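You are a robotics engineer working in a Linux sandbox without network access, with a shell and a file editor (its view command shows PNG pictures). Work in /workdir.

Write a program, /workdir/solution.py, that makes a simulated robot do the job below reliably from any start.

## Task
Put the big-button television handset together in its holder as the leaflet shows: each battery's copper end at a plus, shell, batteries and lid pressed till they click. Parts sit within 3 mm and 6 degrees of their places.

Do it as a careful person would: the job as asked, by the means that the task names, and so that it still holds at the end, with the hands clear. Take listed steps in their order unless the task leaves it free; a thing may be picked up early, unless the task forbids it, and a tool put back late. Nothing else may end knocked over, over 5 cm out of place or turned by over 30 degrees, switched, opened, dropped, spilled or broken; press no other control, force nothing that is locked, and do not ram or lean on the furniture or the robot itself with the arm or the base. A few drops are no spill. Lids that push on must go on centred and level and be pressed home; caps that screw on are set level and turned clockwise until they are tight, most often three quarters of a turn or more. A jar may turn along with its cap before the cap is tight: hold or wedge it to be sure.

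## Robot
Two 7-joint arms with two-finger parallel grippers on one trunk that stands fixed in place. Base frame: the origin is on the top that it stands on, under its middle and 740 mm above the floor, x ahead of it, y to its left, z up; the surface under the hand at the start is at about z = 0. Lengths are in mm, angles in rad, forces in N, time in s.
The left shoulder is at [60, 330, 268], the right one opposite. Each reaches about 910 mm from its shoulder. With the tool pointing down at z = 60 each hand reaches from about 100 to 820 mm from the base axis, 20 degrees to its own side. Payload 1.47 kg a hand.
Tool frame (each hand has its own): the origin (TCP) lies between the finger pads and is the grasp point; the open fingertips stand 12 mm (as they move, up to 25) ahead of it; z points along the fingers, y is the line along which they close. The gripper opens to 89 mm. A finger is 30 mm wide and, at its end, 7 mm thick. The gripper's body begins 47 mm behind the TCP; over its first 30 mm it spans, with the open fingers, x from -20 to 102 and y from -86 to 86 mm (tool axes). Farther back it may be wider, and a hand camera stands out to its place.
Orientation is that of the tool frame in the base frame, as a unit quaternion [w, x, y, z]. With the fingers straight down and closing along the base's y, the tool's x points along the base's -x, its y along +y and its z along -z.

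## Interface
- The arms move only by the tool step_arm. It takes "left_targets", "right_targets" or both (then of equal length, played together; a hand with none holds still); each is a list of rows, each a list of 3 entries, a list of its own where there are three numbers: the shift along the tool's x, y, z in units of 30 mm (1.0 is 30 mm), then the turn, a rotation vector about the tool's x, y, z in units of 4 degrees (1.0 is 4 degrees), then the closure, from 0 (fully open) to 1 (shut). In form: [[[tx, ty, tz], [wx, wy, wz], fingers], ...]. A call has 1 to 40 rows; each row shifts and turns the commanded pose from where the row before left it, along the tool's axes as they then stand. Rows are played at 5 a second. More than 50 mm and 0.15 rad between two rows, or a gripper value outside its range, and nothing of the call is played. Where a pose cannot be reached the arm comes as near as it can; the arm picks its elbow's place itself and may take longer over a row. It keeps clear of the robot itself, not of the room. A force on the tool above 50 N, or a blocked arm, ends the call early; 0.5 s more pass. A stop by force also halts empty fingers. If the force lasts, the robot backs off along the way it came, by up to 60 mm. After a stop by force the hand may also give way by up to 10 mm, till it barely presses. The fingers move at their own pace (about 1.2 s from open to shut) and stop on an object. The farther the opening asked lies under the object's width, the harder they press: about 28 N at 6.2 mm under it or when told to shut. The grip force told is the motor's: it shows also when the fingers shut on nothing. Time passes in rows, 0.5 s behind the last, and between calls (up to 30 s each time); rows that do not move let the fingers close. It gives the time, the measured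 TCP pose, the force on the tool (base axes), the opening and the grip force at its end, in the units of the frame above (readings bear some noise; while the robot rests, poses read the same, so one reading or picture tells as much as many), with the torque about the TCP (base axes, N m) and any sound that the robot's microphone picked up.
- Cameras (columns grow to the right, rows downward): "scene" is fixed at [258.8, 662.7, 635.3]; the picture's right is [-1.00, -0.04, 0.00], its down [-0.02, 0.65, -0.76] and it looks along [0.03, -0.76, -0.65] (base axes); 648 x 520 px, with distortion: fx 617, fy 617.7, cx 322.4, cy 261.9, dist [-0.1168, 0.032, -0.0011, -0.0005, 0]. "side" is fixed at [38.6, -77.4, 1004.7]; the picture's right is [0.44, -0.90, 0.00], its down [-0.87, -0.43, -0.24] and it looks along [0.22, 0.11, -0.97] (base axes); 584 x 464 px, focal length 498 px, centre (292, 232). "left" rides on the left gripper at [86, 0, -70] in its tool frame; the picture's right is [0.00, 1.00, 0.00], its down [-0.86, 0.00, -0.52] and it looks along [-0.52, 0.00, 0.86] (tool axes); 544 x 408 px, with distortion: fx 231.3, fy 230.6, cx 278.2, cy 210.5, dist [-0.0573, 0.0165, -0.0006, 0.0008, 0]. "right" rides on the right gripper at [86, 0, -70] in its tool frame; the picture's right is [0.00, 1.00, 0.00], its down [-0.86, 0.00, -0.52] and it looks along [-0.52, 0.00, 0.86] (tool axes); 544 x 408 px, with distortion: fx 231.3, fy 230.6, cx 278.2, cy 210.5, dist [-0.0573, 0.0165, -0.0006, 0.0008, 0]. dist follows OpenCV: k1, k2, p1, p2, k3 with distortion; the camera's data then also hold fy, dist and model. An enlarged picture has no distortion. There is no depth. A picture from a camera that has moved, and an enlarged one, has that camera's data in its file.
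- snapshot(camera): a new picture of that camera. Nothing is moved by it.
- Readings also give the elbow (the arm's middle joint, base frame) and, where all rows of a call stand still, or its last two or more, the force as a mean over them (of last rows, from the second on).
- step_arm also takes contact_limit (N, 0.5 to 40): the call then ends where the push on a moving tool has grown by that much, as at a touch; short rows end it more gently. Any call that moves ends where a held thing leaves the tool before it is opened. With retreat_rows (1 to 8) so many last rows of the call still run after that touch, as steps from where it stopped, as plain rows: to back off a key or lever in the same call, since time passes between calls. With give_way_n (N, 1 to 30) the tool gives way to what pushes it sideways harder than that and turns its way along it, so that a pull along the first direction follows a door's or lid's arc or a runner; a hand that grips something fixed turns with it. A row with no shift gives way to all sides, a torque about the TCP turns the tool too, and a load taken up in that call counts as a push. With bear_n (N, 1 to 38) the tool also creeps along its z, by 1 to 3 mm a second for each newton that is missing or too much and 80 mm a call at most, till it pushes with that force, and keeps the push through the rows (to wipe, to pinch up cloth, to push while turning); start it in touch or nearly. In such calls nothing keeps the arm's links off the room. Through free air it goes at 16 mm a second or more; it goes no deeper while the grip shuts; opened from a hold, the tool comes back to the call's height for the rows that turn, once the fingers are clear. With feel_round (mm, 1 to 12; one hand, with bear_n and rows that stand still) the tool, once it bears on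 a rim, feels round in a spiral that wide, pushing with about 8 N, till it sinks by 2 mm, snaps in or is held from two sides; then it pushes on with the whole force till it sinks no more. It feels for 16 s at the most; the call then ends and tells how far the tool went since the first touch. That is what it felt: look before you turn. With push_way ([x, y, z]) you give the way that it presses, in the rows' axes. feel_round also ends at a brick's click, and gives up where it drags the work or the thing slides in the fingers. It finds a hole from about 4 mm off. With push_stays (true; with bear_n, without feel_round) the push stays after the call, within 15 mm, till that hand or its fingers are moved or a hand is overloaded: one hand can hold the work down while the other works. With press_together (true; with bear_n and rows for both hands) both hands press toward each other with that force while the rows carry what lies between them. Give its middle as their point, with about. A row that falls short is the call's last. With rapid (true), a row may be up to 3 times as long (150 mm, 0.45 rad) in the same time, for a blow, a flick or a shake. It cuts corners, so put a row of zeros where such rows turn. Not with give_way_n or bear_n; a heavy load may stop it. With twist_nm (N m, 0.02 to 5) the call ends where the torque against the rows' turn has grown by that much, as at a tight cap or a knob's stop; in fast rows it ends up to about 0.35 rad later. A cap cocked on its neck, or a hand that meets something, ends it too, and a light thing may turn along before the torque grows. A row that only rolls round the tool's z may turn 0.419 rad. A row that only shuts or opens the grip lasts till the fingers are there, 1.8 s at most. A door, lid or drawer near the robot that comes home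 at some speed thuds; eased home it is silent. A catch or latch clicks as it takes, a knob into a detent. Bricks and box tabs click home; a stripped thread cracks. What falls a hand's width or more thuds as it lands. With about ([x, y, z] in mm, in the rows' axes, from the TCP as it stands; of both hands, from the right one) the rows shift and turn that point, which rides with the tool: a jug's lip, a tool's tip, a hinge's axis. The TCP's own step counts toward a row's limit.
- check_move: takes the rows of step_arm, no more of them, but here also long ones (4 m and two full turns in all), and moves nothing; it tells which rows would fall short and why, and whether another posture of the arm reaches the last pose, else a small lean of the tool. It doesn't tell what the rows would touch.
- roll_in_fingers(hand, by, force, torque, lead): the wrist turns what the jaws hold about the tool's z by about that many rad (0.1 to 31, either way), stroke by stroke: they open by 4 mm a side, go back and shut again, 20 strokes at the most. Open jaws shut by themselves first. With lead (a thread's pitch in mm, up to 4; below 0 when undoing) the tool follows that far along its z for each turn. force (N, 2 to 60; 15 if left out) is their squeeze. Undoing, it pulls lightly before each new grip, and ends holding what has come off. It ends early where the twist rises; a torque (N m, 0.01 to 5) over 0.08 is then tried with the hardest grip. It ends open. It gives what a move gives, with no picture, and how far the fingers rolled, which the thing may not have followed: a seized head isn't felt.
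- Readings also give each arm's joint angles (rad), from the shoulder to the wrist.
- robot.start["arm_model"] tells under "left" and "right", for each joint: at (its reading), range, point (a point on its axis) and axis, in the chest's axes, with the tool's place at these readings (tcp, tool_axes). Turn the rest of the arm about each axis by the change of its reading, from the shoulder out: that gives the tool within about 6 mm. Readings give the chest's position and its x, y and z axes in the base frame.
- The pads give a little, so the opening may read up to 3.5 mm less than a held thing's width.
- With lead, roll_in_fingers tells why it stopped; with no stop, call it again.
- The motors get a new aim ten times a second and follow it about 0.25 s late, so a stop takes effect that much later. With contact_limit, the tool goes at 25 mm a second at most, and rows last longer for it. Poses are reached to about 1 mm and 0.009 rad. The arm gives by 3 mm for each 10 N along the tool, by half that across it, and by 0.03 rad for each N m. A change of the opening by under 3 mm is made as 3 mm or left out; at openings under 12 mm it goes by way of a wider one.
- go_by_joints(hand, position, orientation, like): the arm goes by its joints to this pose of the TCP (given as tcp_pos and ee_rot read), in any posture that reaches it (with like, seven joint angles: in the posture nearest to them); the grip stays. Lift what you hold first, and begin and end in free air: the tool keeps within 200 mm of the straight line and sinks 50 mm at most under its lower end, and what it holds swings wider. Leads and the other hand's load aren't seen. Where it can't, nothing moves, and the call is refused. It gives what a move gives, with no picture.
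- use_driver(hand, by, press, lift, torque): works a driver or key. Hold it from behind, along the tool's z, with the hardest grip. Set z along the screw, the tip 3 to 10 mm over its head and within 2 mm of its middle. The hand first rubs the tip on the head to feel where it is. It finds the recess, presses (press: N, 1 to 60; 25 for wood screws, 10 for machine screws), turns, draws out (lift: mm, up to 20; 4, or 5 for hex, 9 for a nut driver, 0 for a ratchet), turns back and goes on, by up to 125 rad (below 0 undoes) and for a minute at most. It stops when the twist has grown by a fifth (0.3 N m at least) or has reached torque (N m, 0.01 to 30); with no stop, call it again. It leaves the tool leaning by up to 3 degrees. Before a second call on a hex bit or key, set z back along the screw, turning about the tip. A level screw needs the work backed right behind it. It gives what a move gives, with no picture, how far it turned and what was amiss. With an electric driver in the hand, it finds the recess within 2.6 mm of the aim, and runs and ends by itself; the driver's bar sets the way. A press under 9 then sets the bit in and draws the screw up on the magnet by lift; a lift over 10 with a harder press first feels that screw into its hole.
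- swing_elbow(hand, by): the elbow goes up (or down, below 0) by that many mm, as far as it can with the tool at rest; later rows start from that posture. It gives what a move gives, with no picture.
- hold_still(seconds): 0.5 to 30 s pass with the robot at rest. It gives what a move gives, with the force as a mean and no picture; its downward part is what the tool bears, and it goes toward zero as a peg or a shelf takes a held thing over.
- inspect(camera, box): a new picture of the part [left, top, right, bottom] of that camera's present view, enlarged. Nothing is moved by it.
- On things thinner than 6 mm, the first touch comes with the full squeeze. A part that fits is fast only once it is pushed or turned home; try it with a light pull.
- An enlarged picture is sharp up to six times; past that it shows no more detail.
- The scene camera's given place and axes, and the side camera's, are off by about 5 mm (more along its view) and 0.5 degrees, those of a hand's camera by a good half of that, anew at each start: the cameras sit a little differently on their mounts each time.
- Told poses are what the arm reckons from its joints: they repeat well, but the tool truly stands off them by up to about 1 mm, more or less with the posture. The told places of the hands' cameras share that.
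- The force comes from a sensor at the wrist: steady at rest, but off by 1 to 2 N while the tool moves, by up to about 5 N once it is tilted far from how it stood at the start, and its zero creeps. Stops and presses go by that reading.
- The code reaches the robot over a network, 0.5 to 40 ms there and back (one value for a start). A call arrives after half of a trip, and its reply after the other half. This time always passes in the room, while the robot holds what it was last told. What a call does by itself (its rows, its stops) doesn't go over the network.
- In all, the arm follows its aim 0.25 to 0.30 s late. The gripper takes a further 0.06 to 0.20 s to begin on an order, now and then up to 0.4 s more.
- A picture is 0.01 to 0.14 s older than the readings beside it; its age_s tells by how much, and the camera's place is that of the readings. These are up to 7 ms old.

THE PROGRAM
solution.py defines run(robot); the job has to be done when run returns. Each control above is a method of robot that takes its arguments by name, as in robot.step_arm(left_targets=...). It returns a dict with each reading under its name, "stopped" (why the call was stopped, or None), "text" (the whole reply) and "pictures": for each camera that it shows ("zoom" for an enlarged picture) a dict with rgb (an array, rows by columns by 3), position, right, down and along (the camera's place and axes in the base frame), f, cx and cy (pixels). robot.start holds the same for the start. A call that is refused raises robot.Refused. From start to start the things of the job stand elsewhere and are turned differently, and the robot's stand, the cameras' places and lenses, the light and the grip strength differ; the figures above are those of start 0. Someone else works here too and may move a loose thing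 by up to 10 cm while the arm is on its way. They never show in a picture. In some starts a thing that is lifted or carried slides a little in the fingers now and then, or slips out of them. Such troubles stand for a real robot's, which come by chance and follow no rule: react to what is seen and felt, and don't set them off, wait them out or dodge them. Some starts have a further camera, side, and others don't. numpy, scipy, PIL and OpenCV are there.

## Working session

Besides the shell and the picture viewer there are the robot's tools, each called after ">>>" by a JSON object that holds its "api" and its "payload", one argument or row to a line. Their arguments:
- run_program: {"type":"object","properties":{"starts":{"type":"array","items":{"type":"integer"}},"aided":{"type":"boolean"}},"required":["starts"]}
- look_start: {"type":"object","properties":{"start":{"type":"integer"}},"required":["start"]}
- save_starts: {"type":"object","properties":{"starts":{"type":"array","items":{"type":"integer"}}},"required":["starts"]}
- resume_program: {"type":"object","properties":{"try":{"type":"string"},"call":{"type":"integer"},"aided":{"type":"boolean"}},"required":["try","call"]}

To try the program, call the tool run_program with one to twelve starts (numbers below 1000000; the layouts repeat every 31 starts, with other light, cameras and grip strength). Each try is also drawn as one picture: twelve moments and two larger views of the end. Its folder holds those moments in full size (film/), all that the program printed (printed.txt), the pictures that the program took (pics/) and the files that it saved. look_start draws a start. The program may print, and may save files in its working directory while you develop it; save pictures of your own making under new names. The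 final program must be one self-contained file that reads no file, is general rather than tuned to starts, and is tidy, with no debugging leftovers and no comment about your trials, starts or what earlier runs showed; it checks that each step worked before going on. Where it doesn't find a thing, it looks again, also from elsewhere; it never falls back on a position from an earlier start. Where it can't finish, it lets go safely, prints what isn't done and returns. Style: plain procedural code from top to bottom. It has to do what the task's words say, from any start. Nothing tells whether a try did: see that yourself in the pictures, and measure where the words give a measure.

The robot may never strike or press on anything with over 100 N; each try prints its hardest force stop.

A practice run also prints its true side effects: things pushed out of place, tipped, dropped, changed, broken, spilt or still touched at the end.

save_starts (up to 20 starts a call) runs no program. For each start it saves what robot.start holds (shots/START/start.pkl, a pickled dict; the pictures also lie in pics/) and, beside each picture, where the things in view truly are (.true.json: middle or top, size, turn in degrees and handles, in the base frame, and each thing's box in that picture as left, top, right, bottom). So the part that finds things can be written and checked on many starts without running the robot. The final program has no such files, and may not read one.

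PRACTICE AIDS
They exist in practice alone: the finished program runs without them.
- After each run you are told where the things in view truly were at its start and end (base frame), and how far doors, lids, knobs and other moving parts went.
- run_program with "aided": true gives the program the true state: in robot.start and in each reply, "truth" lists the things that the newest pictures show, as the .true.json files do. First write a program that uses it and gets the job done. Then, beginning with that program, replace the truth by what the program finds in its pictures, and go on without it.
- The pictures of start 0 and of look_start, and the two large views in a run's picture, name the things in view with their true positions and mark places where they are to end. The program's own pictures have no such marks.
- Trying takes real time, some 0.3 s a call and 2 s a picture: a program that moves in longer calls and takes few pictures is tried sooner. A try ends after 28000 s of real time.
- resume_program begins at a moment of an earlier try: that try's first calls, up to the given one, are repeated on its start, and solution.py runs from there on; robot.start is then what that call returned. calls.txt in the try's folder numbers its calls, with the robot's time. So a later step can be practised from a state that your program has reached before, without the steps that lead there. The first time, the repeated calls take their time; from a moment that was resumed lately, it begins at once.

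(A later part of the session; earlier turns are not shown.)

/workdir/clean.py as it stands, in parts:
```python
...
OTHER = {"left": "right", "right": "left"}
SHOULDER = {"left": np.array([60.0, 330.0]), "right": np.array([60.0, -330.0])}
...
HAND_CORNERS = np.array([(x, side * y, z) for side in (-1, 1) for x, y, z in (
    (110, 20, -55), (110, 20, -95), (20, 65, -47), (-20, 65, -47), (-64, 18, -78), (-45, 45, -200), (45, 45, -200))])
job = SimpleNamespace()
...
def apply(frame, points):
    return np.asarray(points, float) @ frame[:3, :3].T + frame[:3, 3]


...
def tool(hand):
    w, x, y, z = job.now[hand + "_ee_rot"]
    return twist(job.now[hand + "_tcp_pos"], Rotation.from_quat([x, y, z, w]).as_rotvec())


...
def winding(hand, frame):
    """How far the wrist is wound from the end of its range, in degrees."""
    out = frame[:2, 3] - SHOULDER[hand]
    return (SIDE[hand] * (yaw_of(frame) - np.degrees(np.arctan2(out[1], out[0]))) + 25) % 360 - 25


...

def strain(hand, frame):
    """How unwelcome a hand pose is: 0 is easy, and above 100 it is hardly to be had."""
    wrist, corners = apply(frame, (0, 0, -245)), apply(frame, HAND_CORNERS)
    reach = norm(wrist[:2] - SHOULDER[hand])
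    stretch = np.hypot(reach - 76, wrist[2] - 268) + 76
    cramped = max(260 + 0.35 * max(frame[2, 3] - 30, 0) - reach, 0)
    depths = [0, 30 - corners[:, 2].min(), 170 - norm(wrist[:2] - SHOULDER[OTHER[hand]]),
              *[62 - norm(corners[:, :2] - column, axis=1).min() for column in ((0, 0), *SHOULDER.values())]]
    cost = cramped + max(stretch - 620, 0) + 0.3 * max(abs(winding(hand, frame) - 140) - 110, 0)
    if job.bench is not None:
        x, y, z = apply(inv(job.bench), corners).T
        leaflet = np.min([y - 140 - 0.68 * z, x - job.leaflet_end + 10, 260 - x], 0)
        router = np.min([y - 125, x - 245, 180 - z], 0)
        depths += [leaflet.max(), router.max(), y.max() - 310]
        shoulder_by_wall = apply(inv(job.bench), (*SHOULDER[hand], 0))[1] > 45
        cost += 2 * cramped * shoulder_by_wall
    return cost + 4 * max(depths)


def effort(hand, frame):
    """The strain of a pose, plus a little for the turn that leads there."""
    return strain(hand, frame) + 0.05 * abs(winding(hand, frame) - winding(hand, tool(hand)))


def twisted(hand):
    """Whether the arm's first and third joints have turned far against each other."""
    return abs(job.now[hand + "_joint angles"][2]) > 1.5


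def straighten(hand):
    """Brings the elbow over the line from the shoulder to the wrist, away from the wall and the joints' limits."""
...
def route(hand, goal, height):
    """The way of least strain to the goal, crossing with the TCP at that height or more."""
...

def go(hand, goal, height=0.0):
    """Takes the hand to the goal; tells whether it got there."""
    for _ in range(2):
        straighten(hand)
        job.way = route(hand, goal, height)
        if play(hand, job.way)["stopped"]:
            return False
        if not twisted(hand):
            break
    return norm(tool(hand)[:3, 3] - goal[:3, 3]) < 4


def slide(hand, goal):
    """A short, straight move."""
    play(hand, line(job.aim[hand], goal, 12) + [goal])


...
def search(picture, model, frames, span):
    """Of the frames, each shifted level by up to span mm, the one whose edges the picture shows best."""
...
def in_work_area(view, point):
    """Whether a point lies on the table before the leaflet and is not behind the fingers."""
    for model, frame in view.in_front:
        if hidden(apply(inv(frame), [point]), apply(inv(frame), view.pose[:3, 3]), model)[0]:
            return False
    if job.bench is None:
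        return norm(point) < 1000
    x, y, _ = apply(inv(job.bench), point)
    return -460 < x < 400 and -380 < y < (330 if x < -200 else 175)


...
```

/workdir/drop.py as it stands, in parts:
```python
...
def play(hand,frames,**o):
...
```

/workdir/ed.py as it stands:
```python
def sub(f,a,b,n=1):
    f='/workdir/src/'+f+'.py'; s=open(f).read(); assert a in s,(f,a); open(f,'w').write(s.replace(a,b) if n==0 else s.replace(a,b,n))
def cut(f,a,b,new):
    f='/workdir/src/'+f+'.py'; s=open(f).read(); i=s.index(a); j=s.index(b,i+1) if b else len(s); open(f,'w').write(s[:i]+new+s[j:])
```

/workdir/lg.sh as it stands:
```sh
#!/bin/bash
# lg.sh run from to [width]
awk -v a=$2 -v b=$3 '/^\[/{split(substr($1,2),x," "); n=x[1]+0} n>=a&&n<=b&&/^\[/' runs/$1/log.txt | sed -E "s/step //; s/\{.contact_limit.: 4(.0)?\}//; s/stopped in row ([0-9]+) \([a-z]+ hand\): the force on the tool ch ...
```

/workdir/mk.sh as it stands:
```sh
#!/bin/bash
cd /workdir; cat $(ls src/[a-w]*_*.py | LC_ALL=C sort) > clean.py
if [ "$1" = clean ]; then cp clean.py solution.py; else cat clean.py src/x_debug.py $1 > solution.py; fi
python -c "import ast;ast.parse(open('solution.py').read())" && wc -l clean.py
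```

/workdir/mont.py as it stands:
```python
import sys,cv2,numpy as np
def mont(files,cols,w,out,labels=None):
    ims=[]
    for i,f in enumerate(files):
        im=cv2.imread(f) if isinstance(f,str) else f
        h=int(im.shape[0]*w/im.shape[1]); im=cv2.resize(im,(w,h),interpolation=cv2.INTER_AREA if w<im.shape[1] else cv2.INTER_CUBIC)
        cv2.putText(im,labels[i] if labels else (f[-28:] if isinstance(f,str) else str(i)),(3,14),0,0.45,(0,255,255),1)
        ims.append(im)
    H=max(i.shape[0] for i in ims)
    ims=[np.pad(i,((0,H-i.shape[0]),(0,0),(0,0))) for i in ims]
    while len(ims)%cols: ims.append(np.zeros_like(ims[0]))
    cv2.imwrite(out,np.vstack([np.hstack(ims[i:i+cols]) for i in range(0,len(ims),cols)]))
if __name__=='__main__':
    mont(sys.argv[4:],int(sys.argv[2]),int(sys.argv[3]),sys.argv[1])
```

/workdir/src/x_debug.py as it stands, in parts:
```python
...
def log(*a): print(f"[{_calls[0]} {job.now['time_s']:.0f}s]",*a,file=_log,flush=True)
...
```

```bash
cd /workdir; ./lg.sh 017_start14 100 116 190 | grep -v "fit#"; echo; ./lg.sh 017_start25 66 84 190 | grep -v "fit#"| sed -E 's/F \[[^]]*\]//';  ./lg.sh 017_start25 268 280 190 | grep -v "fit#"| sed -E 's/F \[[^]]*\]//'
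```

```text
[101 97s] r go/look_at 9 (189.88,-9.88,249.41 y90.11 t14.9,0.1) F [-0.4 0. -0.4] o 88.4 J0.2,-0.6,-0.0 
[104 100s] r go/look_at 11 (-170.11,-119.03,249.91 y90.01 t15.1,0.0) F [-0.6 0. -0.8] o 88.4 J0.5,-0.1,0.6 
[106 100s] ==== plan second rocker right 180 (-35, 11, 0) (344.26,152.48,0.01 y-94.87 t-0.0,0.0)
[107 104s] r go/hover 15 (318.27,117.53,86.11 y85.36 t-32.2,0.0) F [-0.2 0. 0. ] o 28.6 J-0.1,-0.1,-0.3 stopped in row 14 (right hand): the force on the tool passed its limit at 50 N (the re
[107 104s] GO FAILED right (342.27,129.04,67.53 y85.13 t-35.0,-0.0) at (318.27,117.53,86.11 y85.36 t-32.2,0.0) [-0.11 -0.12 -0.33 2.99 -0.54 -0.3 -2.95]
[107 104s] ==== plan second rocker right 180 (-35, 0, 0) (344.26,152.48,0.01 y-94.87 t-0.0,0.0)
[108 106s] r go/hover 3 (320.07,117.73,83.71 y86.55 t-33.5,0.4) F [-1.7 -2. -0.3] o 30.3 J-0.1,-0.1,-0.4 stopped in row 2 (right hand): the force on the tool passed its limit at 50 N (the re
[108 106s] GO FAILED right (343.03,138.02,73.84 y85.13 t-35.0,-0.0) at (320.07,117.73,83.71 y86.55 t-33.5,0.4) [-0.12 -0.08 -0.36 2.98 -0.61 -0.37 -2.93]
[108 106s] ==== plan second rocker right 0 (35, 11, 0) (344.26,152.48,0.01 y-94.87 t-0.0,0.0)
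[109 108s] r go/hover 40 (246.37,81.02,83.61 y86.26 t-33.5,0.3) F [0. 1. 0.5] o 28.6 J-0.6,-0.3,0.4 
[110 109s] r go/hover 10 (245.97,81.22,83.51 y86.40 t-33.4,0.4) F [0.5 0.5 0.5] o 28.6 J-0.6,-0.3,0.4 
[110 109s] GO FAILED right (343.80,147.00,80.15 y-94.87 t35.0,0.0) at (245.97,81.22,83.51 y86.40 t-33.4,0.4) [-0.55 -0.28 0.41 3.16 -0.41 -0.38 -2.77]
[110 109s] ==== plan second rocker right 0 (35, 0, 0) (344.26,152.48,0.01 y-94.87 t-0.0,0.0)
[111 118s] r go/hover 37 (307.97,116.73,77.71 y-94.39 t34.6,-0.5) F [-0.6 -0.3 -0.1] o 31.6 J-0.9,-0.2,0.9 stopped in row 36 (right hand): the force on the tool passed its limit at 50 N (the
[111 118s] GO FAILED right (343.03,138.02,73.84 y-94.87 t35.0,0.0) at (307.97,116.73,77.71 y-94.39 t34.6,-0.5) [-0.95 -0.16 0.93 2.71 2.33 0.11 -2.22]
[111 118s] ==== plan second rocker right 180 (-35, 11, 25) (344.26,152.48,0.01 y-94.87 t-0.0,0.0)
[112 122s] r go/hover 33 (301.87,105.63,83.31 y-138.01 t18.0,-2.8) F [-1.6 -0.1 1.8] o 28.6 J-1.1,0.4,1.4 stopped in row 11 (right hand): the force on the tool passed its limit at 55 N (the 
[112 122s] GO FAILED right (352.36,130.39,67.53 y110.13 t-35.0,-0.0) at (301.87,105.63,83.31 y-138.01 t18.0,-2.8) [-1.14 0.37 1.38 2.47 2.04 -0.69 -1.2 ]
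[112 122s] ==== plan second rocker right 270 (35, 0, 25) (344.26,152.48,0.01 y-94.87 t-0.0,0.0)
[113 124s] swin r straighten/go/hover 0 (301.47,104.43,80.91 y-138.95 t16.9,-1.9) F [-1.7 0.4 -0.2] o 28.6 J-0.8,0.2,1.0 {'hand': 'right', 'by': 300} 
[114 126s] r go/hover 7 (308.47,107.13,85.61 y-145.99 t26.9,-3.2) F [-4.6 2.7 3.2] o 34.3 J-0.6,0.2,0.9 stopped in row 4 (right hand): the force on the tool passed its limit at 72 N (the rea
[114 126s] GO FAILED right (330.64,147.48,68.59 y-159.87 t35.0,-0.0) at (308.47,107.13,85.61 y-145.99 t26.9,-3.2) [-0.56 0.18 0.85 2.54 1.97 -0.61 -0.84]
[114 126s] ==== plan second rocker right 0 (35, 0, 25) (344.26,152.48,0.01 y-94.87 t-0.0,0.0)
[115 130s] r go/hover 13 (355.77,124.94,69.01 y-71.00 t32.9,-0.5) F [-27.4 -8.1 1. ] o 31.3 J-0.0,0.3,-0.8 
[115 130s] GO FAILED right (349.26,138.85,73.84 y-69.87 t35.0,0.0) at (355.77,124.94,69.01 y-71.00 t32.9,-0.5) [-0.01 0.34 -0.81 2.58 -1.58 -0.74 0.63]
[115 130s] ==== plan second rocker right 90 (-35, 0, 25) (344.26,152.48,0.01 y-94.87 t-0.0,0.0)
[116 140s] r go/hover 40 (279.17,117.93,79.81 y21.31 t-33.5,-0.2) F [-6.2 4.7 3. ] o 35.4 J1.4,0.8,-1.4 stopped in row 39 (right hand): the force on the tool passed its limit at 74 N (the re
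[116 140s] GO FAILED right (330.64,147.48,68.59 y20.13 t-35.0,0.0) at (279.17,117.93,79.81 y21.31 t-33.5,-0.2) [ 1.37 0.84 -1.37 2.24 -2.68 -0.58 0.98]
[116 140s] ==== plan second rocker right 180 (-35, 11, -25) (344.26,152.48,0.01 y-94.87 t-0.0,0.0)

[66 61s] r creep/lower_in 5 (73.48,11.62,49.26 y-89.95 t-0.1,-0.1)  o 7.6 J0.3,0.1,0.3 
[67 62s] r set_opening/let_go/put_i 1 (73.48,11.62,49.26 y-89.95 t-0.1,-0.1)  o 15.6 J0.3,0.1,0.3 
[68 64s] r slide/lift/let_go 4 (73.08,11.82,79.06 y-89.84 t-0.1,-0.1)  o 15.6 J0.3,-0.0,0.4 
[69 65s] r go/hover 2 (73.28,10.92,81.36 y-89.84 t-0.1,-0.1)  o 31.6 J0.3,-0.1,0.4 
[70 65s] ==== plan first rocker right 90 (0, 0, 0) (-224.28,-233.99,-0.13 y-88.33 t0.0,0.0)
[71 68s] r go/hover 14 (-218.41,-229.03,76.46 y-0.39 t-0.2,0.1)  o 34.8 J0.8,0.4,0.7 
[71 68s] GO FAILED right (-224.28,-233.99,69.67 y1.67 t-0.0,-0.0) at (-218.41,-229.03,76.46 y-0.39 t-0.2,0.1) [ 0.79 0.45 0.69 2.04 -0.4 0.79 0.16]
[71 68s] ==== plan first rocker right 180 (0, 0, 0) (-224.28,-233.99,-0.13 y-88.33 t0.0,0.0)
[72 70s] swin r straighten/go/hover 0 (-218.41,-228.53,76.46 y-0.39 t-0.2,0.1)  o 34.8 J1.0,0.4,0.5 {'hand': 'right', 'by': 300} 
[73 71s] r go/hover 15 (-218.31,-228.73,77.56 y0.26 t-0.2,0.1)  o 27.6 J1.0,0.4,0.5 
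[73 71s] GO FAILED right (-224.28,-233.99,69.67 y91.67 t0.0,-0.0) at (-218.31,-228.73,77.56 y0.26 t-0.2,0.1) [ 0.95 0.4 0.52 2.05 -0.28 0.77 0.06]
[73 71s] ==== plan first rocker right 90 (0, -11, 0) (-224.28,-233.99,-0.13 y-88.33 t0.0,0.0)
[74 73s] swin r straighten/go/hover 0 (-218.31,-228.83,77.56 y0.26 t-0.2,0.1)  o 27.6 J1.4,0.3,0.1 {'hand': 'right', 'by': 300} 
[75 75s] r go/hover 4 (-213.32,-233.84,69.66 y1.39 t-0.2,0.1)  o 33.5 J1.4,0.3,0.1 
[77 78s] r creep/grasp 13 (-213.02,-231.94,35.46 y1.39 t0.2,-0.2)  o 27.6 J1.4,0.4,0.1 
[78 80s] r set_opening/holding/gras 1 (-212.42,-232.64,35.16 y1.39 t0.2,-0.2)  o 13.6 J1.4,0.4,0.1 
[79 81s] r set_opening/holding/set_ 1 (-212.42,-232.54,35.16 y1.39 t0.2,-0.2)  o 13.6 J1.4,0.4,0.1 
[80 83s] r go/set_down 8 (-189.76,-189.76,50.46 y1.88 t-0.1,0.1)  o 13.6 J1.3,0.3,0.0 
[81 84s] r set_opening/holding/set_ 1 (-189.86,-189.66,50.76 y1.88 t-0.1,0.1)  o 13.6 J1.3,0.3,0.0 
[82 87s] r creep/set_down 12 (-189.76,-189.46,35.16 y1.39 t-0.1,0.1)  o 13.6 J1.3,0.4,0.0 TOUCH 12
[83 88s] r set_opening/let_go/set_d 1 (-189.76,-189.46,35.16 y1.39 t-0.1,0.1)  o 22.4 J1.3,0.4,0.0 
[84 89s] r slide/lift/let_go 4 (-189.66,-189.36,65.46 y1.39 t-0.1,0.1)  o 22.4 J1.3,0.3,0.0 
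[84 89s] ==== plan first rocker right 90 (0, 0, 0) (-199.93,-189.73,0.00 y-88.49 t0.0,0.0)
[268 362s] r slide/lift/press_home 4 (-50.74,-7.03,91.06 y0.25 t0.1,0.4)  o 0.0 J1.1,0.1,-0.2 
[268 362s] ==== plan second battery right 180 (0, 0, 0) (196.46,-210.24,5.11 y169.40 t0.0,0.0)
[269 363s] r go/hover 2 (-49.83,5.97,94.76 y0.34 t-0.1,-0.2)  o 52.8 J1.0,0.2,-0.2 
[271 367s] r go/hover 9 (174.93,-191.90,80.16 y-9.89 t-0.1,-0.4)  o 30.4 J1.7,-2.0,-1.2 
[271 367s] GO FAILED right (196.46,-210.24,62.41 y-10.60 t0.0,-0.0) at (174.93,-191.90,80.16 y-9.89 t-0.1,-0.4) [ 1.67 -2.01 -1.23 3.16 -1.22 2. 0.29]
[271 367s] ==== plan second battery right 270 (0, 0, 0) (196.46,-210.24,5.11 y169.40 t0.0,0.0)
[272 368s] swin r straighten/go/hover 0 (175.13,-191.80,80.16 y-9.89 t-0.2,-0.5)  o 30.4 J1.7,-2.0,-1.2 {'hand': 'right', 'by': 300} 
[273 373s] r go/hover 21 (-50.13,5.37,92.96 y90.27 t-0.1,-0.1)  o 60.4 J2.7,-1.6,-1.4 
[275 375s] swin r straighten/go/hover 0 (-50.83,5.77,93.16 y90.16 t-0.1,-0.0)  o 60.4 J3.0,-0.3,-2.2 {'hand': 'right', 'by': 300} 
[276 378s] r go/hover 9 (175.33,-191.50,79.46 y80.41 t-0.0,-0.1)  o 64.3 J1.7,-2.0,-1.2 
[276 378s] GO FAILED right (196.46,-210.24,60.61 y79.40 t0.0,0.0) at (175.33,-191.50,79.46 y80.41 t-0.0,-0.1) [ 1.67 -2.02 -1.24 3.16 -1.23 2.01 -1.28]
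[276 378s] ==== plan second battery right 180 (-22, 0, 0) (196.46,-210.24,5.11 y169.40 t0.0,0.0)
[277 379s] swin r straighten/go/hover 0 (175.33,-191.80,79.36 y80.41 t0.1,-0.1)  o 64.3 J1.7,-2.0,-1.2 {'hand': 'right', 'by': 300} 
[278 384s] r go/hover 19 (-49.13,5.97,94.76 y-0.23 t-0.1,-0.2)  o 60.4 J2.7,-1.4,-1.5 
[280 386s] swin r straighten/go/hover 0 (-49.33,5.97,94.76 y-0.23 t-0.1,-0.2)  o 60.4 J2.9,-0.4,-2.0 {'hand': 'right', 'by': 300} 
```

```bash
cd /workdir; grep "identify ROCKER" runs/017_start14/log.txt | cut -c1-100; python - <<'E'
from ed import *
cut('b_motion','def strain','def effort','''def intrusion(frame):
    """How deep a hand at that pose is in the room that the table, leaflet, router and wall may take up."""
    if job.bench is None:
        return 0
    x, y, z = apply(inv(job.bench) @ frame, HAND_CORNERS).T
    leaflet = np.min([y - 140 - 0.68 * z, x - job.leaflet_end + 10, 260 - x], 0)
    router = np.min([y - 125, x - 245, 180 - z], 0)
    return max(leaflet.max(), router.max(), y.max() - 310, 30 - z.min(), 0)


def strain(hand, frame):
    """How unwelcome a hand pose is: 0 is easy, and above 100 it is hardly to be had."""
    wrist, corners = apply(frame, (0, 0, -245)), apply(frame, HAND_CORNERS)
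    reach = norm(wrist[:2] - SHOULDER[hand])
    stretch = np.hypot(reach - 76, wrist[2] - 268) + 76
    cramped = max(260 + 0.35 * max(frame[2, 3] - 30, 0) - reach, 0)
    if job.bench is not None and apply(inv(job.bench), (*SHOULDER[hand], 0))[1] > 45:
        cramped *= 3
    depths = [intrusion(frame), 200 - reach, 185 - norm(wrist[:2] - SHOULDER[OTHER[hand]]),
              *[62 - norm(corners[:, :2] - column, axis=1).min() for column in ((0, 0), *SHOULDER.values())]]
    return cramped + max(stretch - 620, 0) + 0.3 * max(abs(winding(hand, frame) - 140) - 110, 0) + 4 * max(depths)


''')
sub('b_motion','''    if job.bench is not None and apply(inv(job.bench), (*SHOULDER[hand], 0))[1] > 45:
        cramped *= 3
''','''    if job.bench is not None and apply(inv(job.bench), (*SHOULDER[hand], 0))[1] > 45:
        cramped *= 3  # the elbow of a folded arm swings out, and this shoulder stands near the wall
''')
cut('b_motion','def go(','def slide','''def go(hand, goal, height=0.0):
    """Takes the hand to the goal, feeling its way where it passes close to things; tells whether it got there."""
    if intrusion(goal) > 45:
        return False
    for _ in range(2):
        straighten(hand)
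        job.way = route(hand, goal, height)
        care = {"contact_limit": 10} if max(map(intrusion, job.way)) > 8 else {}
        if play(hand, job.way, **care)["stopped"]:
            return False
        if not twisted(hand):
            break
    return norm(tool(hand)[:3, 3] - goal[:3, 3]) < 4


''')
sub('e_find','-380 < y < (330 if x < -200 else 175)','-380 < y < (330 if x < -200 else 175 if x < 245 else 135)')
E
./mk.sh drop.py
```

```text
[54 48s] fit#26 identify ROCKER 0.73 (-188.59,72.57,0.01 y-162.06 t0.0,-0.0) d (3.15,-2.25,-0.00 y-0
[55 48s] fit#27 identify ROCKER 0.33 (333.84,164.79,0.01 y-155.13 t0.0,0.0) d (2.76,2.61,0.00 y24.66
[56 48s] fit#28 identify ROCKER 0.26 (269.95,148.21,0.01 y-3.68 t-0.0,-0.0) d (3.84,7.75,-0.00 y90.3
[64 53s] fit#33 identify ROCKER 0.32 (54.86,120.23,0.01 y-8.92 t0.0,0.0) d (3.80,-7.89,0.00 y170.61 
[96 92s] fit#42 identify ROCKER 0.29 (334.52,164.80,0.01 y-151.54 t0.0,-0.0) d (3.04,2.27,0.00 y28.0
[99 94s] fit#43 identify ROCKER 0.16 (55.27,52.46,0.01 y179.89 t-0.0,-0.0) d (4.53,-2.15,0.00 y-0.30
[100 94s] fit#44 identify ROCKER 0.18 (-197.45,192.32,0.01 y137.44 t0.0,-0.0) d (-7.93,-5.76,-0.00 y
[103 97s] fit#45 identify ROCKER 0.23 (313.24,165.73,0.01 y-78.21 t-0.0,-0.0) d (-1.01,4.26,0.00 y10
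[106 100s] fit#46 identify ROCKER 0.62 (344.26,152.48,0.01 y-94.87 t-0.0,0.0) d (-4.39,-2.94,-0.00 y
1109 clean.py
```

>>> {"api": "run_program", "payload": {
  "starts": [14,11,15,16]
}}

```text
start 14: the program ran to its end; ended at 3961 s after 1888 calls; force stops 0; side effects: none; picture: runs/018_start14/film.png
truly, at the start (base frame, mm): round button middle [339.0, 78.0, 8.0], turned -100.0 degrees; rocker button middle [73.0, -13.0, 8.0], turned 102.0 degrees; rocker button middle [378.0, 99.0, 8.0], turned 108.0 degrees; big round button middle [282.0, 107.0, 8.0], turned -55.0 degrees; square button middle [519.0, 143.0, 8.0], turned 141.0 degrees; square button middle [228.0, -56.0, 8.0], turned 175.0 degrees; square button middle [172.0, 63.0, 8.0], turned -81.0 degrees; square button middle [402.0, 40.0, 8.0], turned -172.0 degrees; circuit board middle [419.0, -149.0, 17.0], turned -90.0 degrees; handset back shell middle [69.0, -108.0, 10.0], turned 4.0 degrees; copper-ended battery middle [201.0, -258.0, 13.0], turned 61.0 degrees; copper-ended battery middle [176.0, -343.0, 5.0], turned -27.0 degrees; battery lid middle [332.0, -259.0, 18.0], turned -83.0 degrees; router middle [524.0, -388.0, 80.0], turned -90.0 degrees; handset leaflet middle [570.0, -110.0, 133.0], turned -94.0 degrees; video plug middle [358.0, -403.0, 6.0], turned -90.0 degrees
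truly, at the end (base frame, mm): 
15 417 locate orange button fit209; 
DROP orange button 77 433: 433 go None; 437 set_down orange button; 439 shows_seated orange button fit213; 480 grasp orange button fit244; 484 locate orange button fit245; 505 locate orange button fit259; 526 locate orange button fit273; 551 grasp orange button fit288; 557 grasp orange button fit289; 561 locate orange button fit290; 590 locate orange button fit307; LOST the orange button would not go in 
DROP green button 53 597: 597 go None; 601 set_down green button; 604 shows_seated green button fit309; 675 locate green button fit358; 749 locate green button fit407; 823 locate green button fit456; 896 locate green button fit505; 971 locate green button fit554; 1044 locate green button fit603; 1118 locate green button fit652; 1191 locate green button fit701; 1266 locate green button fit750; 1339 locate green button fit799; 1412 locate green button fit848; LOST the green button would not go in 
DROP yellow button 17 1419: 1419 go None; 1423 set_down yellow button; 1425 shows_seated yellow button fit850; 1438 set_down yellow button; ok 1450 
DROP blue button 65 1457: 1457 go None; 1461 set_down blue button; 1463 shows_seated blue button fit858; 1496 set_down blue button; 1499 grasp blue button fit877; 1504 grasp blue button fit878; 1509 grasp blue button fit879; 1521 set_down blue button; 1524 grasp blue button fit881; 1529 grasp blue button fit882; 1534 grasp blue button fit883; 1546 set_down blue button; 1549 grasp blue button fit885; 1554 grasp blue button fit886; LOST the blue button would not go in 
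DROP circuit board 34 1566: 1566 go None; 1570 set_down circuit board; 1573 shows_seated circuit board fit889; 1587 set_down circuit board; 1600 lower_in circuit board fit894; 1606 set_down circuit board; 1624 shows_seated circuit board fit898; 1638 set_down circuit board; 1656 shows_seated circuit board fit904; 1671 set_down circuit board; 1684 lower_in circuit board fit909; 1690 set_down circuit board; 1703 lower_in circuit board fit912; 1705 go None; 1709 set_down circuit board; 1727 shows_seated circuit board fit916; 1741 set_down circuit board; ok 1759 
DROP back shell 72 1770: 1770 go None; 1774 set_down back shell; 1777 shows_seated back shell fit925; 1791 set_down back shell; LOST the back shell was not found 1859 grasp first battery fit950; 1873 set_down first battery; Stopped: row 3 steps farther than a row can; nothing moved. Not fitted: first battery, second battery, battery lid
1885 set_down first battery;

start 11: the program ran to its end; ended at 1966 s after 946 calls; force stops 0; side effects: none; picture: runs/018_start11/film.png
truly, at the start (base frame, mm): round button middle [368.0, 218.0, 8.0], turned 91.0 degrees; rocker button middle [240.0, 249.0, 8.0], turned 108.0 degrees; rocker button middle [434.0, 287.0, 8.0], turned 23.0 degrees; big round button middle [267.0, 187.0, 8.0], turned -65.0 degrees; square button middle [439.0, 220.0, 8.0], turned 68.0 degrees; square button middle [333.0, 205.0, 8.0], turned -25.0 degrees; square button middle [207.0, 178.0, 8.0], turned 85.0 degrees; square button middle [351.0, 146.0, 8.0], turned 57.0 degrees; circuit board middle [408.0, 38.0, 17.0], turned -95.0 degrees; handset back shell middle [160.0, 40.0, 10.0], turned -68.0 degrees; copper-ended battery middle [174.0, -127.0, 5.0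], turned 167.0 degrees; copper-ended battery middle [290.0, -175.0, 13.0], turned -90.0 degrees; battery lid middle [355.0, -175.0, 18.0], turned -90.0 degrees; handset leaflet middle [572.0, -4.0, 133.0], turned -90.0 degrees; ribbed rest middle [408.0, 38.0, 6.0], turned -95.0 degrees; router middle [524.0, -288.0, 80.0], turned -90.0 degrees
truly, at the end (base frame, mm): 
53 go None; 257 set_down second rocker; 259 shows_seated second rocker fit125; 310 grasp second rocker fit161; 318 grasp second rocker fit163; 324 grasp second rocker fit164; 331 grasp second rocker fit165; 336 grasp second rocker fit166; 342 grasp second rocker fit167; 356 grasp second rocker fit170; 368 set_down second rocker; LOST the second rocker would not go in 
DROP big button 71 375: 375 go None; 379 set_down big button; 381 shows_seated big button fit173; 398 set_down big button; 401 locate big button fit177; 439 locate big button fit192; 448 locate big button fit196; 457 locate big button fit200; 466 locate big button fit204; 475 locate big button fit208; 484 locate big button fit212; 493 locate big button fit216; 503 locate big button fit220; LOST the big button would not go in 
DROP orange button 33 516: 516 go None; 520 set_down orange button; 522 shows_seated orange button fit222; 591 grasp orange button fit272; 599 locate orange button fit273; 629 locate orange button fit289; 636 grasp orange button fit292; 650 set_down orange button; 676 shows_seated orange button fit297; 682 grasp orange button fit299; 688 grasp orange button fit300; 693 grasp orange button fit301; 699 grasp orange button fit302; 711 set_down orange button; LOST the orange button would not go in 
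DROP green button 63 717: 717 go None; 721 set_down green button; 723 shows_seated green button fit305; 736 set_down green button; ok 749 
DROP yellow button 28 755: 755 go None; 759 set_down yellow button; 761 shows_seated yellow button fit313; 774 set_down yellow button; 777 grasp yellow button fit316; 789 set_down yellow button; 794 go None; 796 go None; 800 set_down yellow button; 809 lower_in yellow button fit321; 815 set_down yellow button; 824 lower_in yellow button fit324; 826 go None; 830 set_down yellow button; 839 lower_in yellow button fit327; 845 set_down yellow button; 850 go None; 852 go None; 856 set_down yellow button; 865 lower_in yellow button fit331; 871 set_down yellow button; 880 lower_in yellow button fit334; 886 set_down yellow button; 895 lower_in yellow button fit337; 901 set_down yellow button; LOST the yellow button would not go in 904 grasp blue button fit338; 909 grasp blue button fit339; 914 grasp blue button fit340; 919 grasp blue button fit341; 932 set_down blue button; Stopped: row 3 steps farther than a row can; nothing moved. Not fitted: blue button, circuit board, back shell, first battery, second battery, battery lid
942 set_down blue button;

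start 15: the program ran to its end; ended at 3670 s after 1720 calls; force stops 0; side effects: none; picture: runs/018_start15/film.png
truly, at the start (base frame, mm): round button middle [453.0, 210.0, 8.0], turned -82.0 degrees; rocker button middle [281.0, 255.0, 8.0], turned 1.0 degrees; rocker button middle [408.0, 272.0, 8.0], turned 21.0 degrees; big round button middle [353.0, 216.0, 8.0], turned -88.0 degrees; square button middle [473.0, 305.0, 8.0], turned -155.0 degrees; square button middle [218.0, 141.0, 8.0], turned 144.0 degrees; square button middle [252.0, 183.0, 8.0], turned 11.0 degrees; square button middle [395.0, 216.0, 8.0], turned -154.0 degrees; circuit board middle [460.0, 60.0, 17.0], turned -90.0 degrees; handset back shell middle [171.0, -66.0, 10.0], turned -82.0 degrees; copper-ended battery middle [255.0, -57.0, 5.0], turned -119.0 degrees; copper-ended battery middle [362.0, -188.0, 5.0], turned -88.0 degrees; battery lid middle [426.0, -114.0, 18.0], turned -89.0 degrees; handset front shell middle [355.0, 60.0, 24.0], turned -90.0 degrees; battery rest middle [376.0, -115.0, 9.0], turned -89.0 degrees; handset leaflet middle [601.0, 142.0, 133.0], turned -89.0 degrees
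truly, at the end (base frame, mm): round button middle [367.0, -13.0, 19.0], turned -88.0 degrees; rocker button middle [342.0, 122.0, 25.0], turned -71.0 degrees; rocker button middle [343.0, 20.0, 19.0], turned -90.0 degrees; big round button middle [356.0, 57.0, 19.0], turned -90.0 degrees; square button middle [429.0, 156.0, 7.0], turned 51.0 degrees; square button middle [343.0, 90.0, 19.0], turned 179.0 degrees; square button middle [238.0, 87.0, 8.0], turned 9.0 degrees; square button middle [406.0, 167.0, 8.0], turned 176.0 degrees; circuit board middle [267.0, 103.0, 9.0], turned -87.0 degrees; handset back shell middle [249.0, 176.0, 18.0], turned -80.0 degrees; copper-ended battery middle [247.0, -4.0, 5.0], turned -153.0 degrees; copper-ended battery middle [233.0, 224.0, 18.0], turned -80.0 degrees; battery lid middle [426.0, -114.0, 18.0], turned -89.0 degrees
tton fit421; 758 locate orange button fit477; 832 locate orange button fit535; 909 locate orange button fit597; 1015 set_down orange button; ok 1028 
DROP green button 44 1034: 1034 go None; 1038 set_down green button; 1040 shows_seated green button fit682; 1053 set_down green button; ok 1065 1067 locate yellow button fit689; LOST the yellow button was not found 1116 locate blue button fit701; 1161 set_down blue button; 
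DROP blue button 48 1167: 1167 go None; 1171 set_down blue button; 1173 shows_seated blue button fit713; LOST the blue button was not found 
DROP circuit board 45 1255: 1255 go None; 1259 set_down circuit board; 1262 shows_seated circuit board fit769; 1277 set_down circuit board; 1283 locate circuit board fit773; 1292 locate circuit board fit776; 1302 locate circuit board fit780; 1311 locate circuit board fit783; 1320 locate circuit board fit786; 1329 locate circuit board fit789; 1338 locate circuit board fit792; 1348 locate circuit board fit796; 1357 locate circuit board fit799; 1366 locate circuit board fit802; LOST the circuit board would not go in 
DROP back shell 64 1376: 1376 go None; 1380 set_down back shell; 1383 shows_seated back shell fit805; 1398 set_down back shell; 1404 locate back shell fit810; 1420 locate back shell fit814; 1429 locate back shell fit817; 1439 locate back shell fit820; 1455 locate back shell fit824; 1470 locate back shell fit828; 1492 sits_well back shell fit835; 1498 set_down back shell; 1504 locate back shell fit837; 1513 locate back shell fit840; 1533 sits_well back shell fit845; 1539 set_down back shell; LOST the back shell would not go in 
DROP first battery 62 1547: 1547 go None; 1551 set_down first battery; 1553 shows_seated first battery fit848; 1571 set_down first battery; 1584 shows_seated first battery fit855; 1591 grasp first battery fit858; 1597 grasp first battery fit859; 1606 grasp first battery fit861; 1614 grasp first battery fit862; 1621 grasp first battery fit863; 1627 grasp first battery fit864; 1635 locate first battery fit866; LOST the first battery would not go in 1641 locate second battery fit868; 1657 set_down second battery; 1662 locate second battery fit874; 1671 grasp second battery fit878; 1676 grasp second battery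 fit879; 1681 grasp second battery fit880; 1686 grasp second battery fit881; 1692 grasp second battery fit882; 1706 set_down second battery; Stopped: row 4 steps farther than a row can; nothing moved. Not fitted: second battery, battery lid
1718 set_down second battery;

start 16: the program ran to its end; ended at 1495 s after 808 calls; force stops 0; side effects: none; picture: runs/018_start16/film.png
truly, at the start (base frame, mm): round button middle [458.0, 206.0, 8.0], turned -96.0 degrees; rocker button middle [212.0, 255.0, 8.0], turned 118.0 degrees; rocker button middle [449.0, 375.0, 8.0], turned -12.0 degrees; big round button middle [343.0, 259.0, 8.0], turned -73.0 degrees; square button middle [453.0, 285.0, 8.0], turned -159.0 degrees; square button middle [287.0, 237.0, 8.0], turned 150.0 degrees; square button middle [294.0, 275.0, 8.0], turned -137.0 degrees; square button middle [348.0, 203.0, 8.0], turned -72.0 degrees; circuit board middle [460.0, 57.0, 17.0], turned -91.0 degrees; handset back shell middle [214.0, 70.0, 10.0], turned 99.0 degrees; copper-ended battery middle [288.0, -35.0, 5.0], turned -99.0 degrees; copper-ended battery middle [331.0, -123.0, 13.0], turned -88.0 degrees; battery lid middle [395.0, -120.0, 18.0], turned -88.0 degrees; handset leaflet middle [607.0, 114.0, 133.0], turned -92.0 degrees; ribbed rest middle [460.0, 57.0, 6.0], turned -91.0 degrees; handset front shell middle [355.0, 60.0, 24.0], turned -90.0 degrees
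truly, at the end (base frame, mm): round button middle [416.0, 242.0, 7.0], turned 145.0 degrees; rocker button middle [367.0, 20.0, 19.0], turned 90.0 degrees; rocker button middle [342.0, 20.0, 19.0], turned -90.0 degrees; big round button middle [355.0, 57.0, 19.0], turned -89.0 degrees; square button middle [342.0, 90.0, 19.0], turned 179.0 degrees; square button middle [366.0, 116.0, 17.0], turned 113.0 degrees; square button middle [338.0, 181.0, 7.0], turned 177.0 degrees; square button middle [342.0, 117.0, 19.0], turned 1.0 degrees; circuit board middle [355.0, 59.0, 32.0], turned -90.0 degrees; handset back shell middle [186.0, 80.0, 10.0], turned 100.0 degrees; copper-ended battery middle [288.0, -35.0, 5.0], turned -99.0 degrees; copper-ended battery middle [331.0, -123.0, 13.0], turned -88.0 degrees; battery lid middle [395.0, -120.0, 18.0], turned -88.0 degrees

DROP round button 178 67: 67 go None; 71 set_down round button; 73 shows_seated round button fit40; 132 locate round button fit88; 183 locate round button fit128; 236 grasp round button fit168; 240 locate round button fit169; LOST the round button was not found 287 set_down first rocker; 
DROP first rocker 60 293: 293 go None; 297 set_down first rocker; 299 shows_seated first rocker fit188; 312 set_down first rocker; ok 324 
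DROP second rocker 50 330: 330 go None; 334 set_down second rocker; 336 shows_seated second rocker fit196; 349 set_down second rocker; ok 361 
DROP big button 88 367: 367 go None; 371 set_down big button; 373 shows_seated big button fit204; 386 set_down big button; ok 398 400 locate orange button fit211; 
DROP orange button 76 409: 409 go None; 413 set_down orange button; 415 shows_seated orange button fit214; 428 set_down orange button; ok 440 
DROP green button 18 446: 446 go None; 450 set_down green button; 452 shows_seated green button fit222; 515 set_down green button; ok 527 
DROP yellow button 60 533: 533 go None; 537 set_down yellow button; 539 shows_seated yellow button fit266; LOST the yellow button was not found 614 grasp blue button fit320; 619 grasp blue button fit321; 624 grasp blue button fit322; 636 set_down blue button; 
DROP blue button 80 642: 642 go None; 646 set_down blue button; 648 shows_seated blue button fit325; 662 set_down blue button; 667 go None; 669 go None; 673 set_down blue button; 678 go None; 680 go None; 684 set_down blue button; 693 lower_in blue button fit332; 699 set_down blue button; ok 712 
DROP circuit board 73 722: 722 go None; 726 set_down circuit board; 729 shows_seated circuit board fit339; 743 set_down circuit board; 761 shows_seated circuit board fit345; 775 set_down circuit board; ok 792 Stopped: row 3 steps farther than a row can; nothing moved. Not fitted: back shell, first battery, second battery, battery lid
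806 set_down back shell;
```

```bash
cd /workdir; ./lg.sh 018_start16 792 803 170| sed -E 's/F \[[^]]*\]//'; for r in 11 14 15 16; do python - <<E
import re
L=open('runs/018_start$r/log.txt').read().split('\n')
for i,l in enumerate(L):
    if '#### DROP' in l:
        out=re.sub(r' t[-\d.,]+\)',')',l.split('DROP')[1]); out=re.sub(r'\.\d+','',out); best=(0,'')
        for m in L[i+1:]:
            if '==== plan' in m or '#### DROP' in m: break
            q=re.search(r'fit#(\d+) identify\* \w+ ([-\d.]+) (\(.*?\))',m)
            if q and float(q[2])>best[0]: best=(float(q[2]),q[1]+' '+re.sub(r'\.\d+','',q[3]))
        print($r,out,best)
E
done
```

```text
[792 1466s] fit#351 shows_seated BOARD 0.88 (0.86,-0.13,26.93 y0.10 t0.1,0.1) d (0.48,0.08,-0.35 y-0.08 t0.1,0.1)
[792 1466s] ==== plan back shell left 0 (0, 0, 0) (-9.32,-140.55,-0.06 y-170.60 t-0.0,-0.0)
[793 1469s] l go 13 (0.56,-0.31,86.89 y0.23 t-0.2,0.1)  o 59.9 J0.3,0.0,0.4 
[795 1469s] fit#352 measure_base shell 0.52 (0.42,-0.20,0.15 y0.31 t0.0,0.0) d (0.04,0.00,-0.13 y0.13 t-0.0,0.0)
[796 1475s] l go 24 (-9.39,-140.14,63.39 y-170.45 t0.1,-0.2)  o 75.9 J0.8,-0.2,0.3 
[798 1475s] fit#353 locate BACK 0.99 (-9.82,-140.94,-0.10 y-170.58 t-0.1,-0.0) d (0.55,0.31,-0.04 y0.02 t-0.1,-0.0)
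[799 1479s] l creep/grasp 14 (-10.09,-140.94,27.89 y-170.45 t0.1,-0.2)  o 70.0 J0.7,-0.1,0.3 
[800 1481s] l set_opening/holding 1 (-9.99,-140.94,28.09 y-170.45 t0.0,-0.2)  o 56.0 J0.7,-0.1,0.3 
[801 1482s] l set_opening/holding 1 (-9.89,-140.94,28.09 y-170.45 t0.1,-0.2)  o 56.0 J0.7,-0.1,0.3 
[802 1484s] l go 8 (-20.02,-170.07,42.49 y-170.45 t-0.0,0.3)  o 56.0 J0.8,-0.2,0.4 
[803 1485s] l set_opening/holding 1 (-19.72,-169.87,42.79 y-170.45 t-0.0,0.2)  o 56.0 J0.8,-0.2,0.4 
11  round button 125 (-48,33,43 y-179) (0.6, '100 (-62,79,10 y-56 t-47,29)')
11  first rocker 43 (0,1,42 y-177) (0.91, '118 (-11,-1,16 y-178 t-0,-0)')
11  second rocker 69 (-23,17,44 y166) (0.87, '141 (41,15,7 y-0 t0,2)')
11  big button 71 (-65,-13,43 y99) (0.8, '174 (-77,-17,25 y102 t-8,50)')
11  orange button 33 (-56,31,56 y176) (0.64, '264 (-65,73,13 y-21 t-29,-32)')
11  green button 63 (-88,2,43 y113) (0.9, '306 (-101,6,22 y-153 t-10,4)')
11  yellow button 28 (-76,-5,43 y179) (0.86, '314 (-84,-15,19 y95 t-11,-0)')
14  round button 141 (-65,24,43 y174) (0.72, '33 (-78,5,20 y-152 t32,-19)')
14  first rocker 46 (-1,23,43 y-176) (0.69, '161 (-20,49,1 y-82 t-31,26)')
14  big button 54 (-49,-6,42 y-171) (0.86, '197 (-67,-7,16 y-164 t0,-0)')
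14  orange button 77 (-96,51,43 y109) (0.92, '218 (-130,94,1 y-172 t0,-0)')
14  green button 53 (-33,-62,43 y175) (0.66, '353 (-42,-185,1 y169 t5,-15)')
14  yellow button 17 (-66,0,43 y-179) (0.8, '851 (-75,-11,18 y-178 t-0,0)')
14  blue button 65 (-91,38,43 y93) (0.87, '863 (-56,12,11 y90 t-0,-0)')
14  circuit board 34 (14,28,49 y-0) (0.93, '890 (18,50,17 y12 t-4,-24)')
14  back shell 72 (5,-70,49 y94) (0.95, '926 (6,-79,18 y94 t10,-0)')
15  round button 99 (-16,45,43 y93) (0.8, '37 (-16,50,0 y-145 t2,3)')
15  first rocker 87 (-41,-17,43 y31) (0.65, '76 (192,76,3 y-119 t24,0)')
15  second rocker 74 (-28,5,43 y30) (0.89, '348 (-34,5,17 y33 t-0,-0)')
15  big button 82 (-77,-0,43 y91) (0.84, '356 (-93,-0,28 y-88 t3,39)')
15  orange button 89 (-108,50,43 y99) (0.82, '420 (-108,59,25 y112 t24,5)')
15  green button 44 (-45,-50,42 y169) (0.82, '683 (-46,-56,-0 y-103 t-0,-0)')
15  blue button 48 (-101,-2,43 y-179) (0.54, '748 (-55,-24,28 y-101 t-21,24)')
15  circuit board 45 (-0,45,50 y0) (0.91, '770 (2,61,16 y2 t-3,-27)')
15  back shell 64 (35,-51,49 y2) (0.89, '807 (44,-60,11 y-0 t-0,23)')
15  first battery 62 (-91,-97,55 y-1) (0.92, '850 (-77,-96,36 y-3 t10,-0)')
16  round button 178 (-91,79,44 y-94) (0.61, '80 (-175,55,-0 y-96 t-15,-0)')
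16  first rocker 60 (-10,-19,43 y-170) (0.83, '189 (-19,-25,22 y-165 t0,0)')
16  second rocker 50 (-7,1,43 y-169) (0.89, '197 (-25,5,16 y18 t-0,-0)')
16  big button 88 (-83,-4,42 y-172) (0.79, '205 (-101,-5,22 y-167 t-8,1)')
16  orange button 76 (-103,33,43 y95) (0.81, '215 (-105,33,21 y-90 t0,-0)')
16  green button 18 (-44,-17,43 y96) (0.69, '258 (-27,8,16 y179 t-0,0)')
16  yellow button 60 (-110,-12,43 y-165) (0.84, '285 (-145,-5,1 y-164 t-0,0)')
16  blue button 80 (-135,-10,43 y101) (0.78, '326 (-151,-24,-0 y-113 t-0,0)')
16  circuit board 73 (1,72,50 y-0) (0.94, '340 (3,72,7 y1 t1,18)')
```

```bash
cd /workdir; rm -f v/a.png; python - <<'E'
from mont import mont
L=[(11,100),(11,174),(11,264),(11,141),(14,33),(14,161),(14,218),(14,353),(15,37),(15,76),(15,356),(15,420),(15,748),(16,80),(16,285),(15,850)]
mont([f'runs/018_start{r}/fit{n:03d}.jpg' for r,n in L],4,340,'v/a.png',[f'{r}/{n}' for r,n in L])
E
```

```text
(no output)
```

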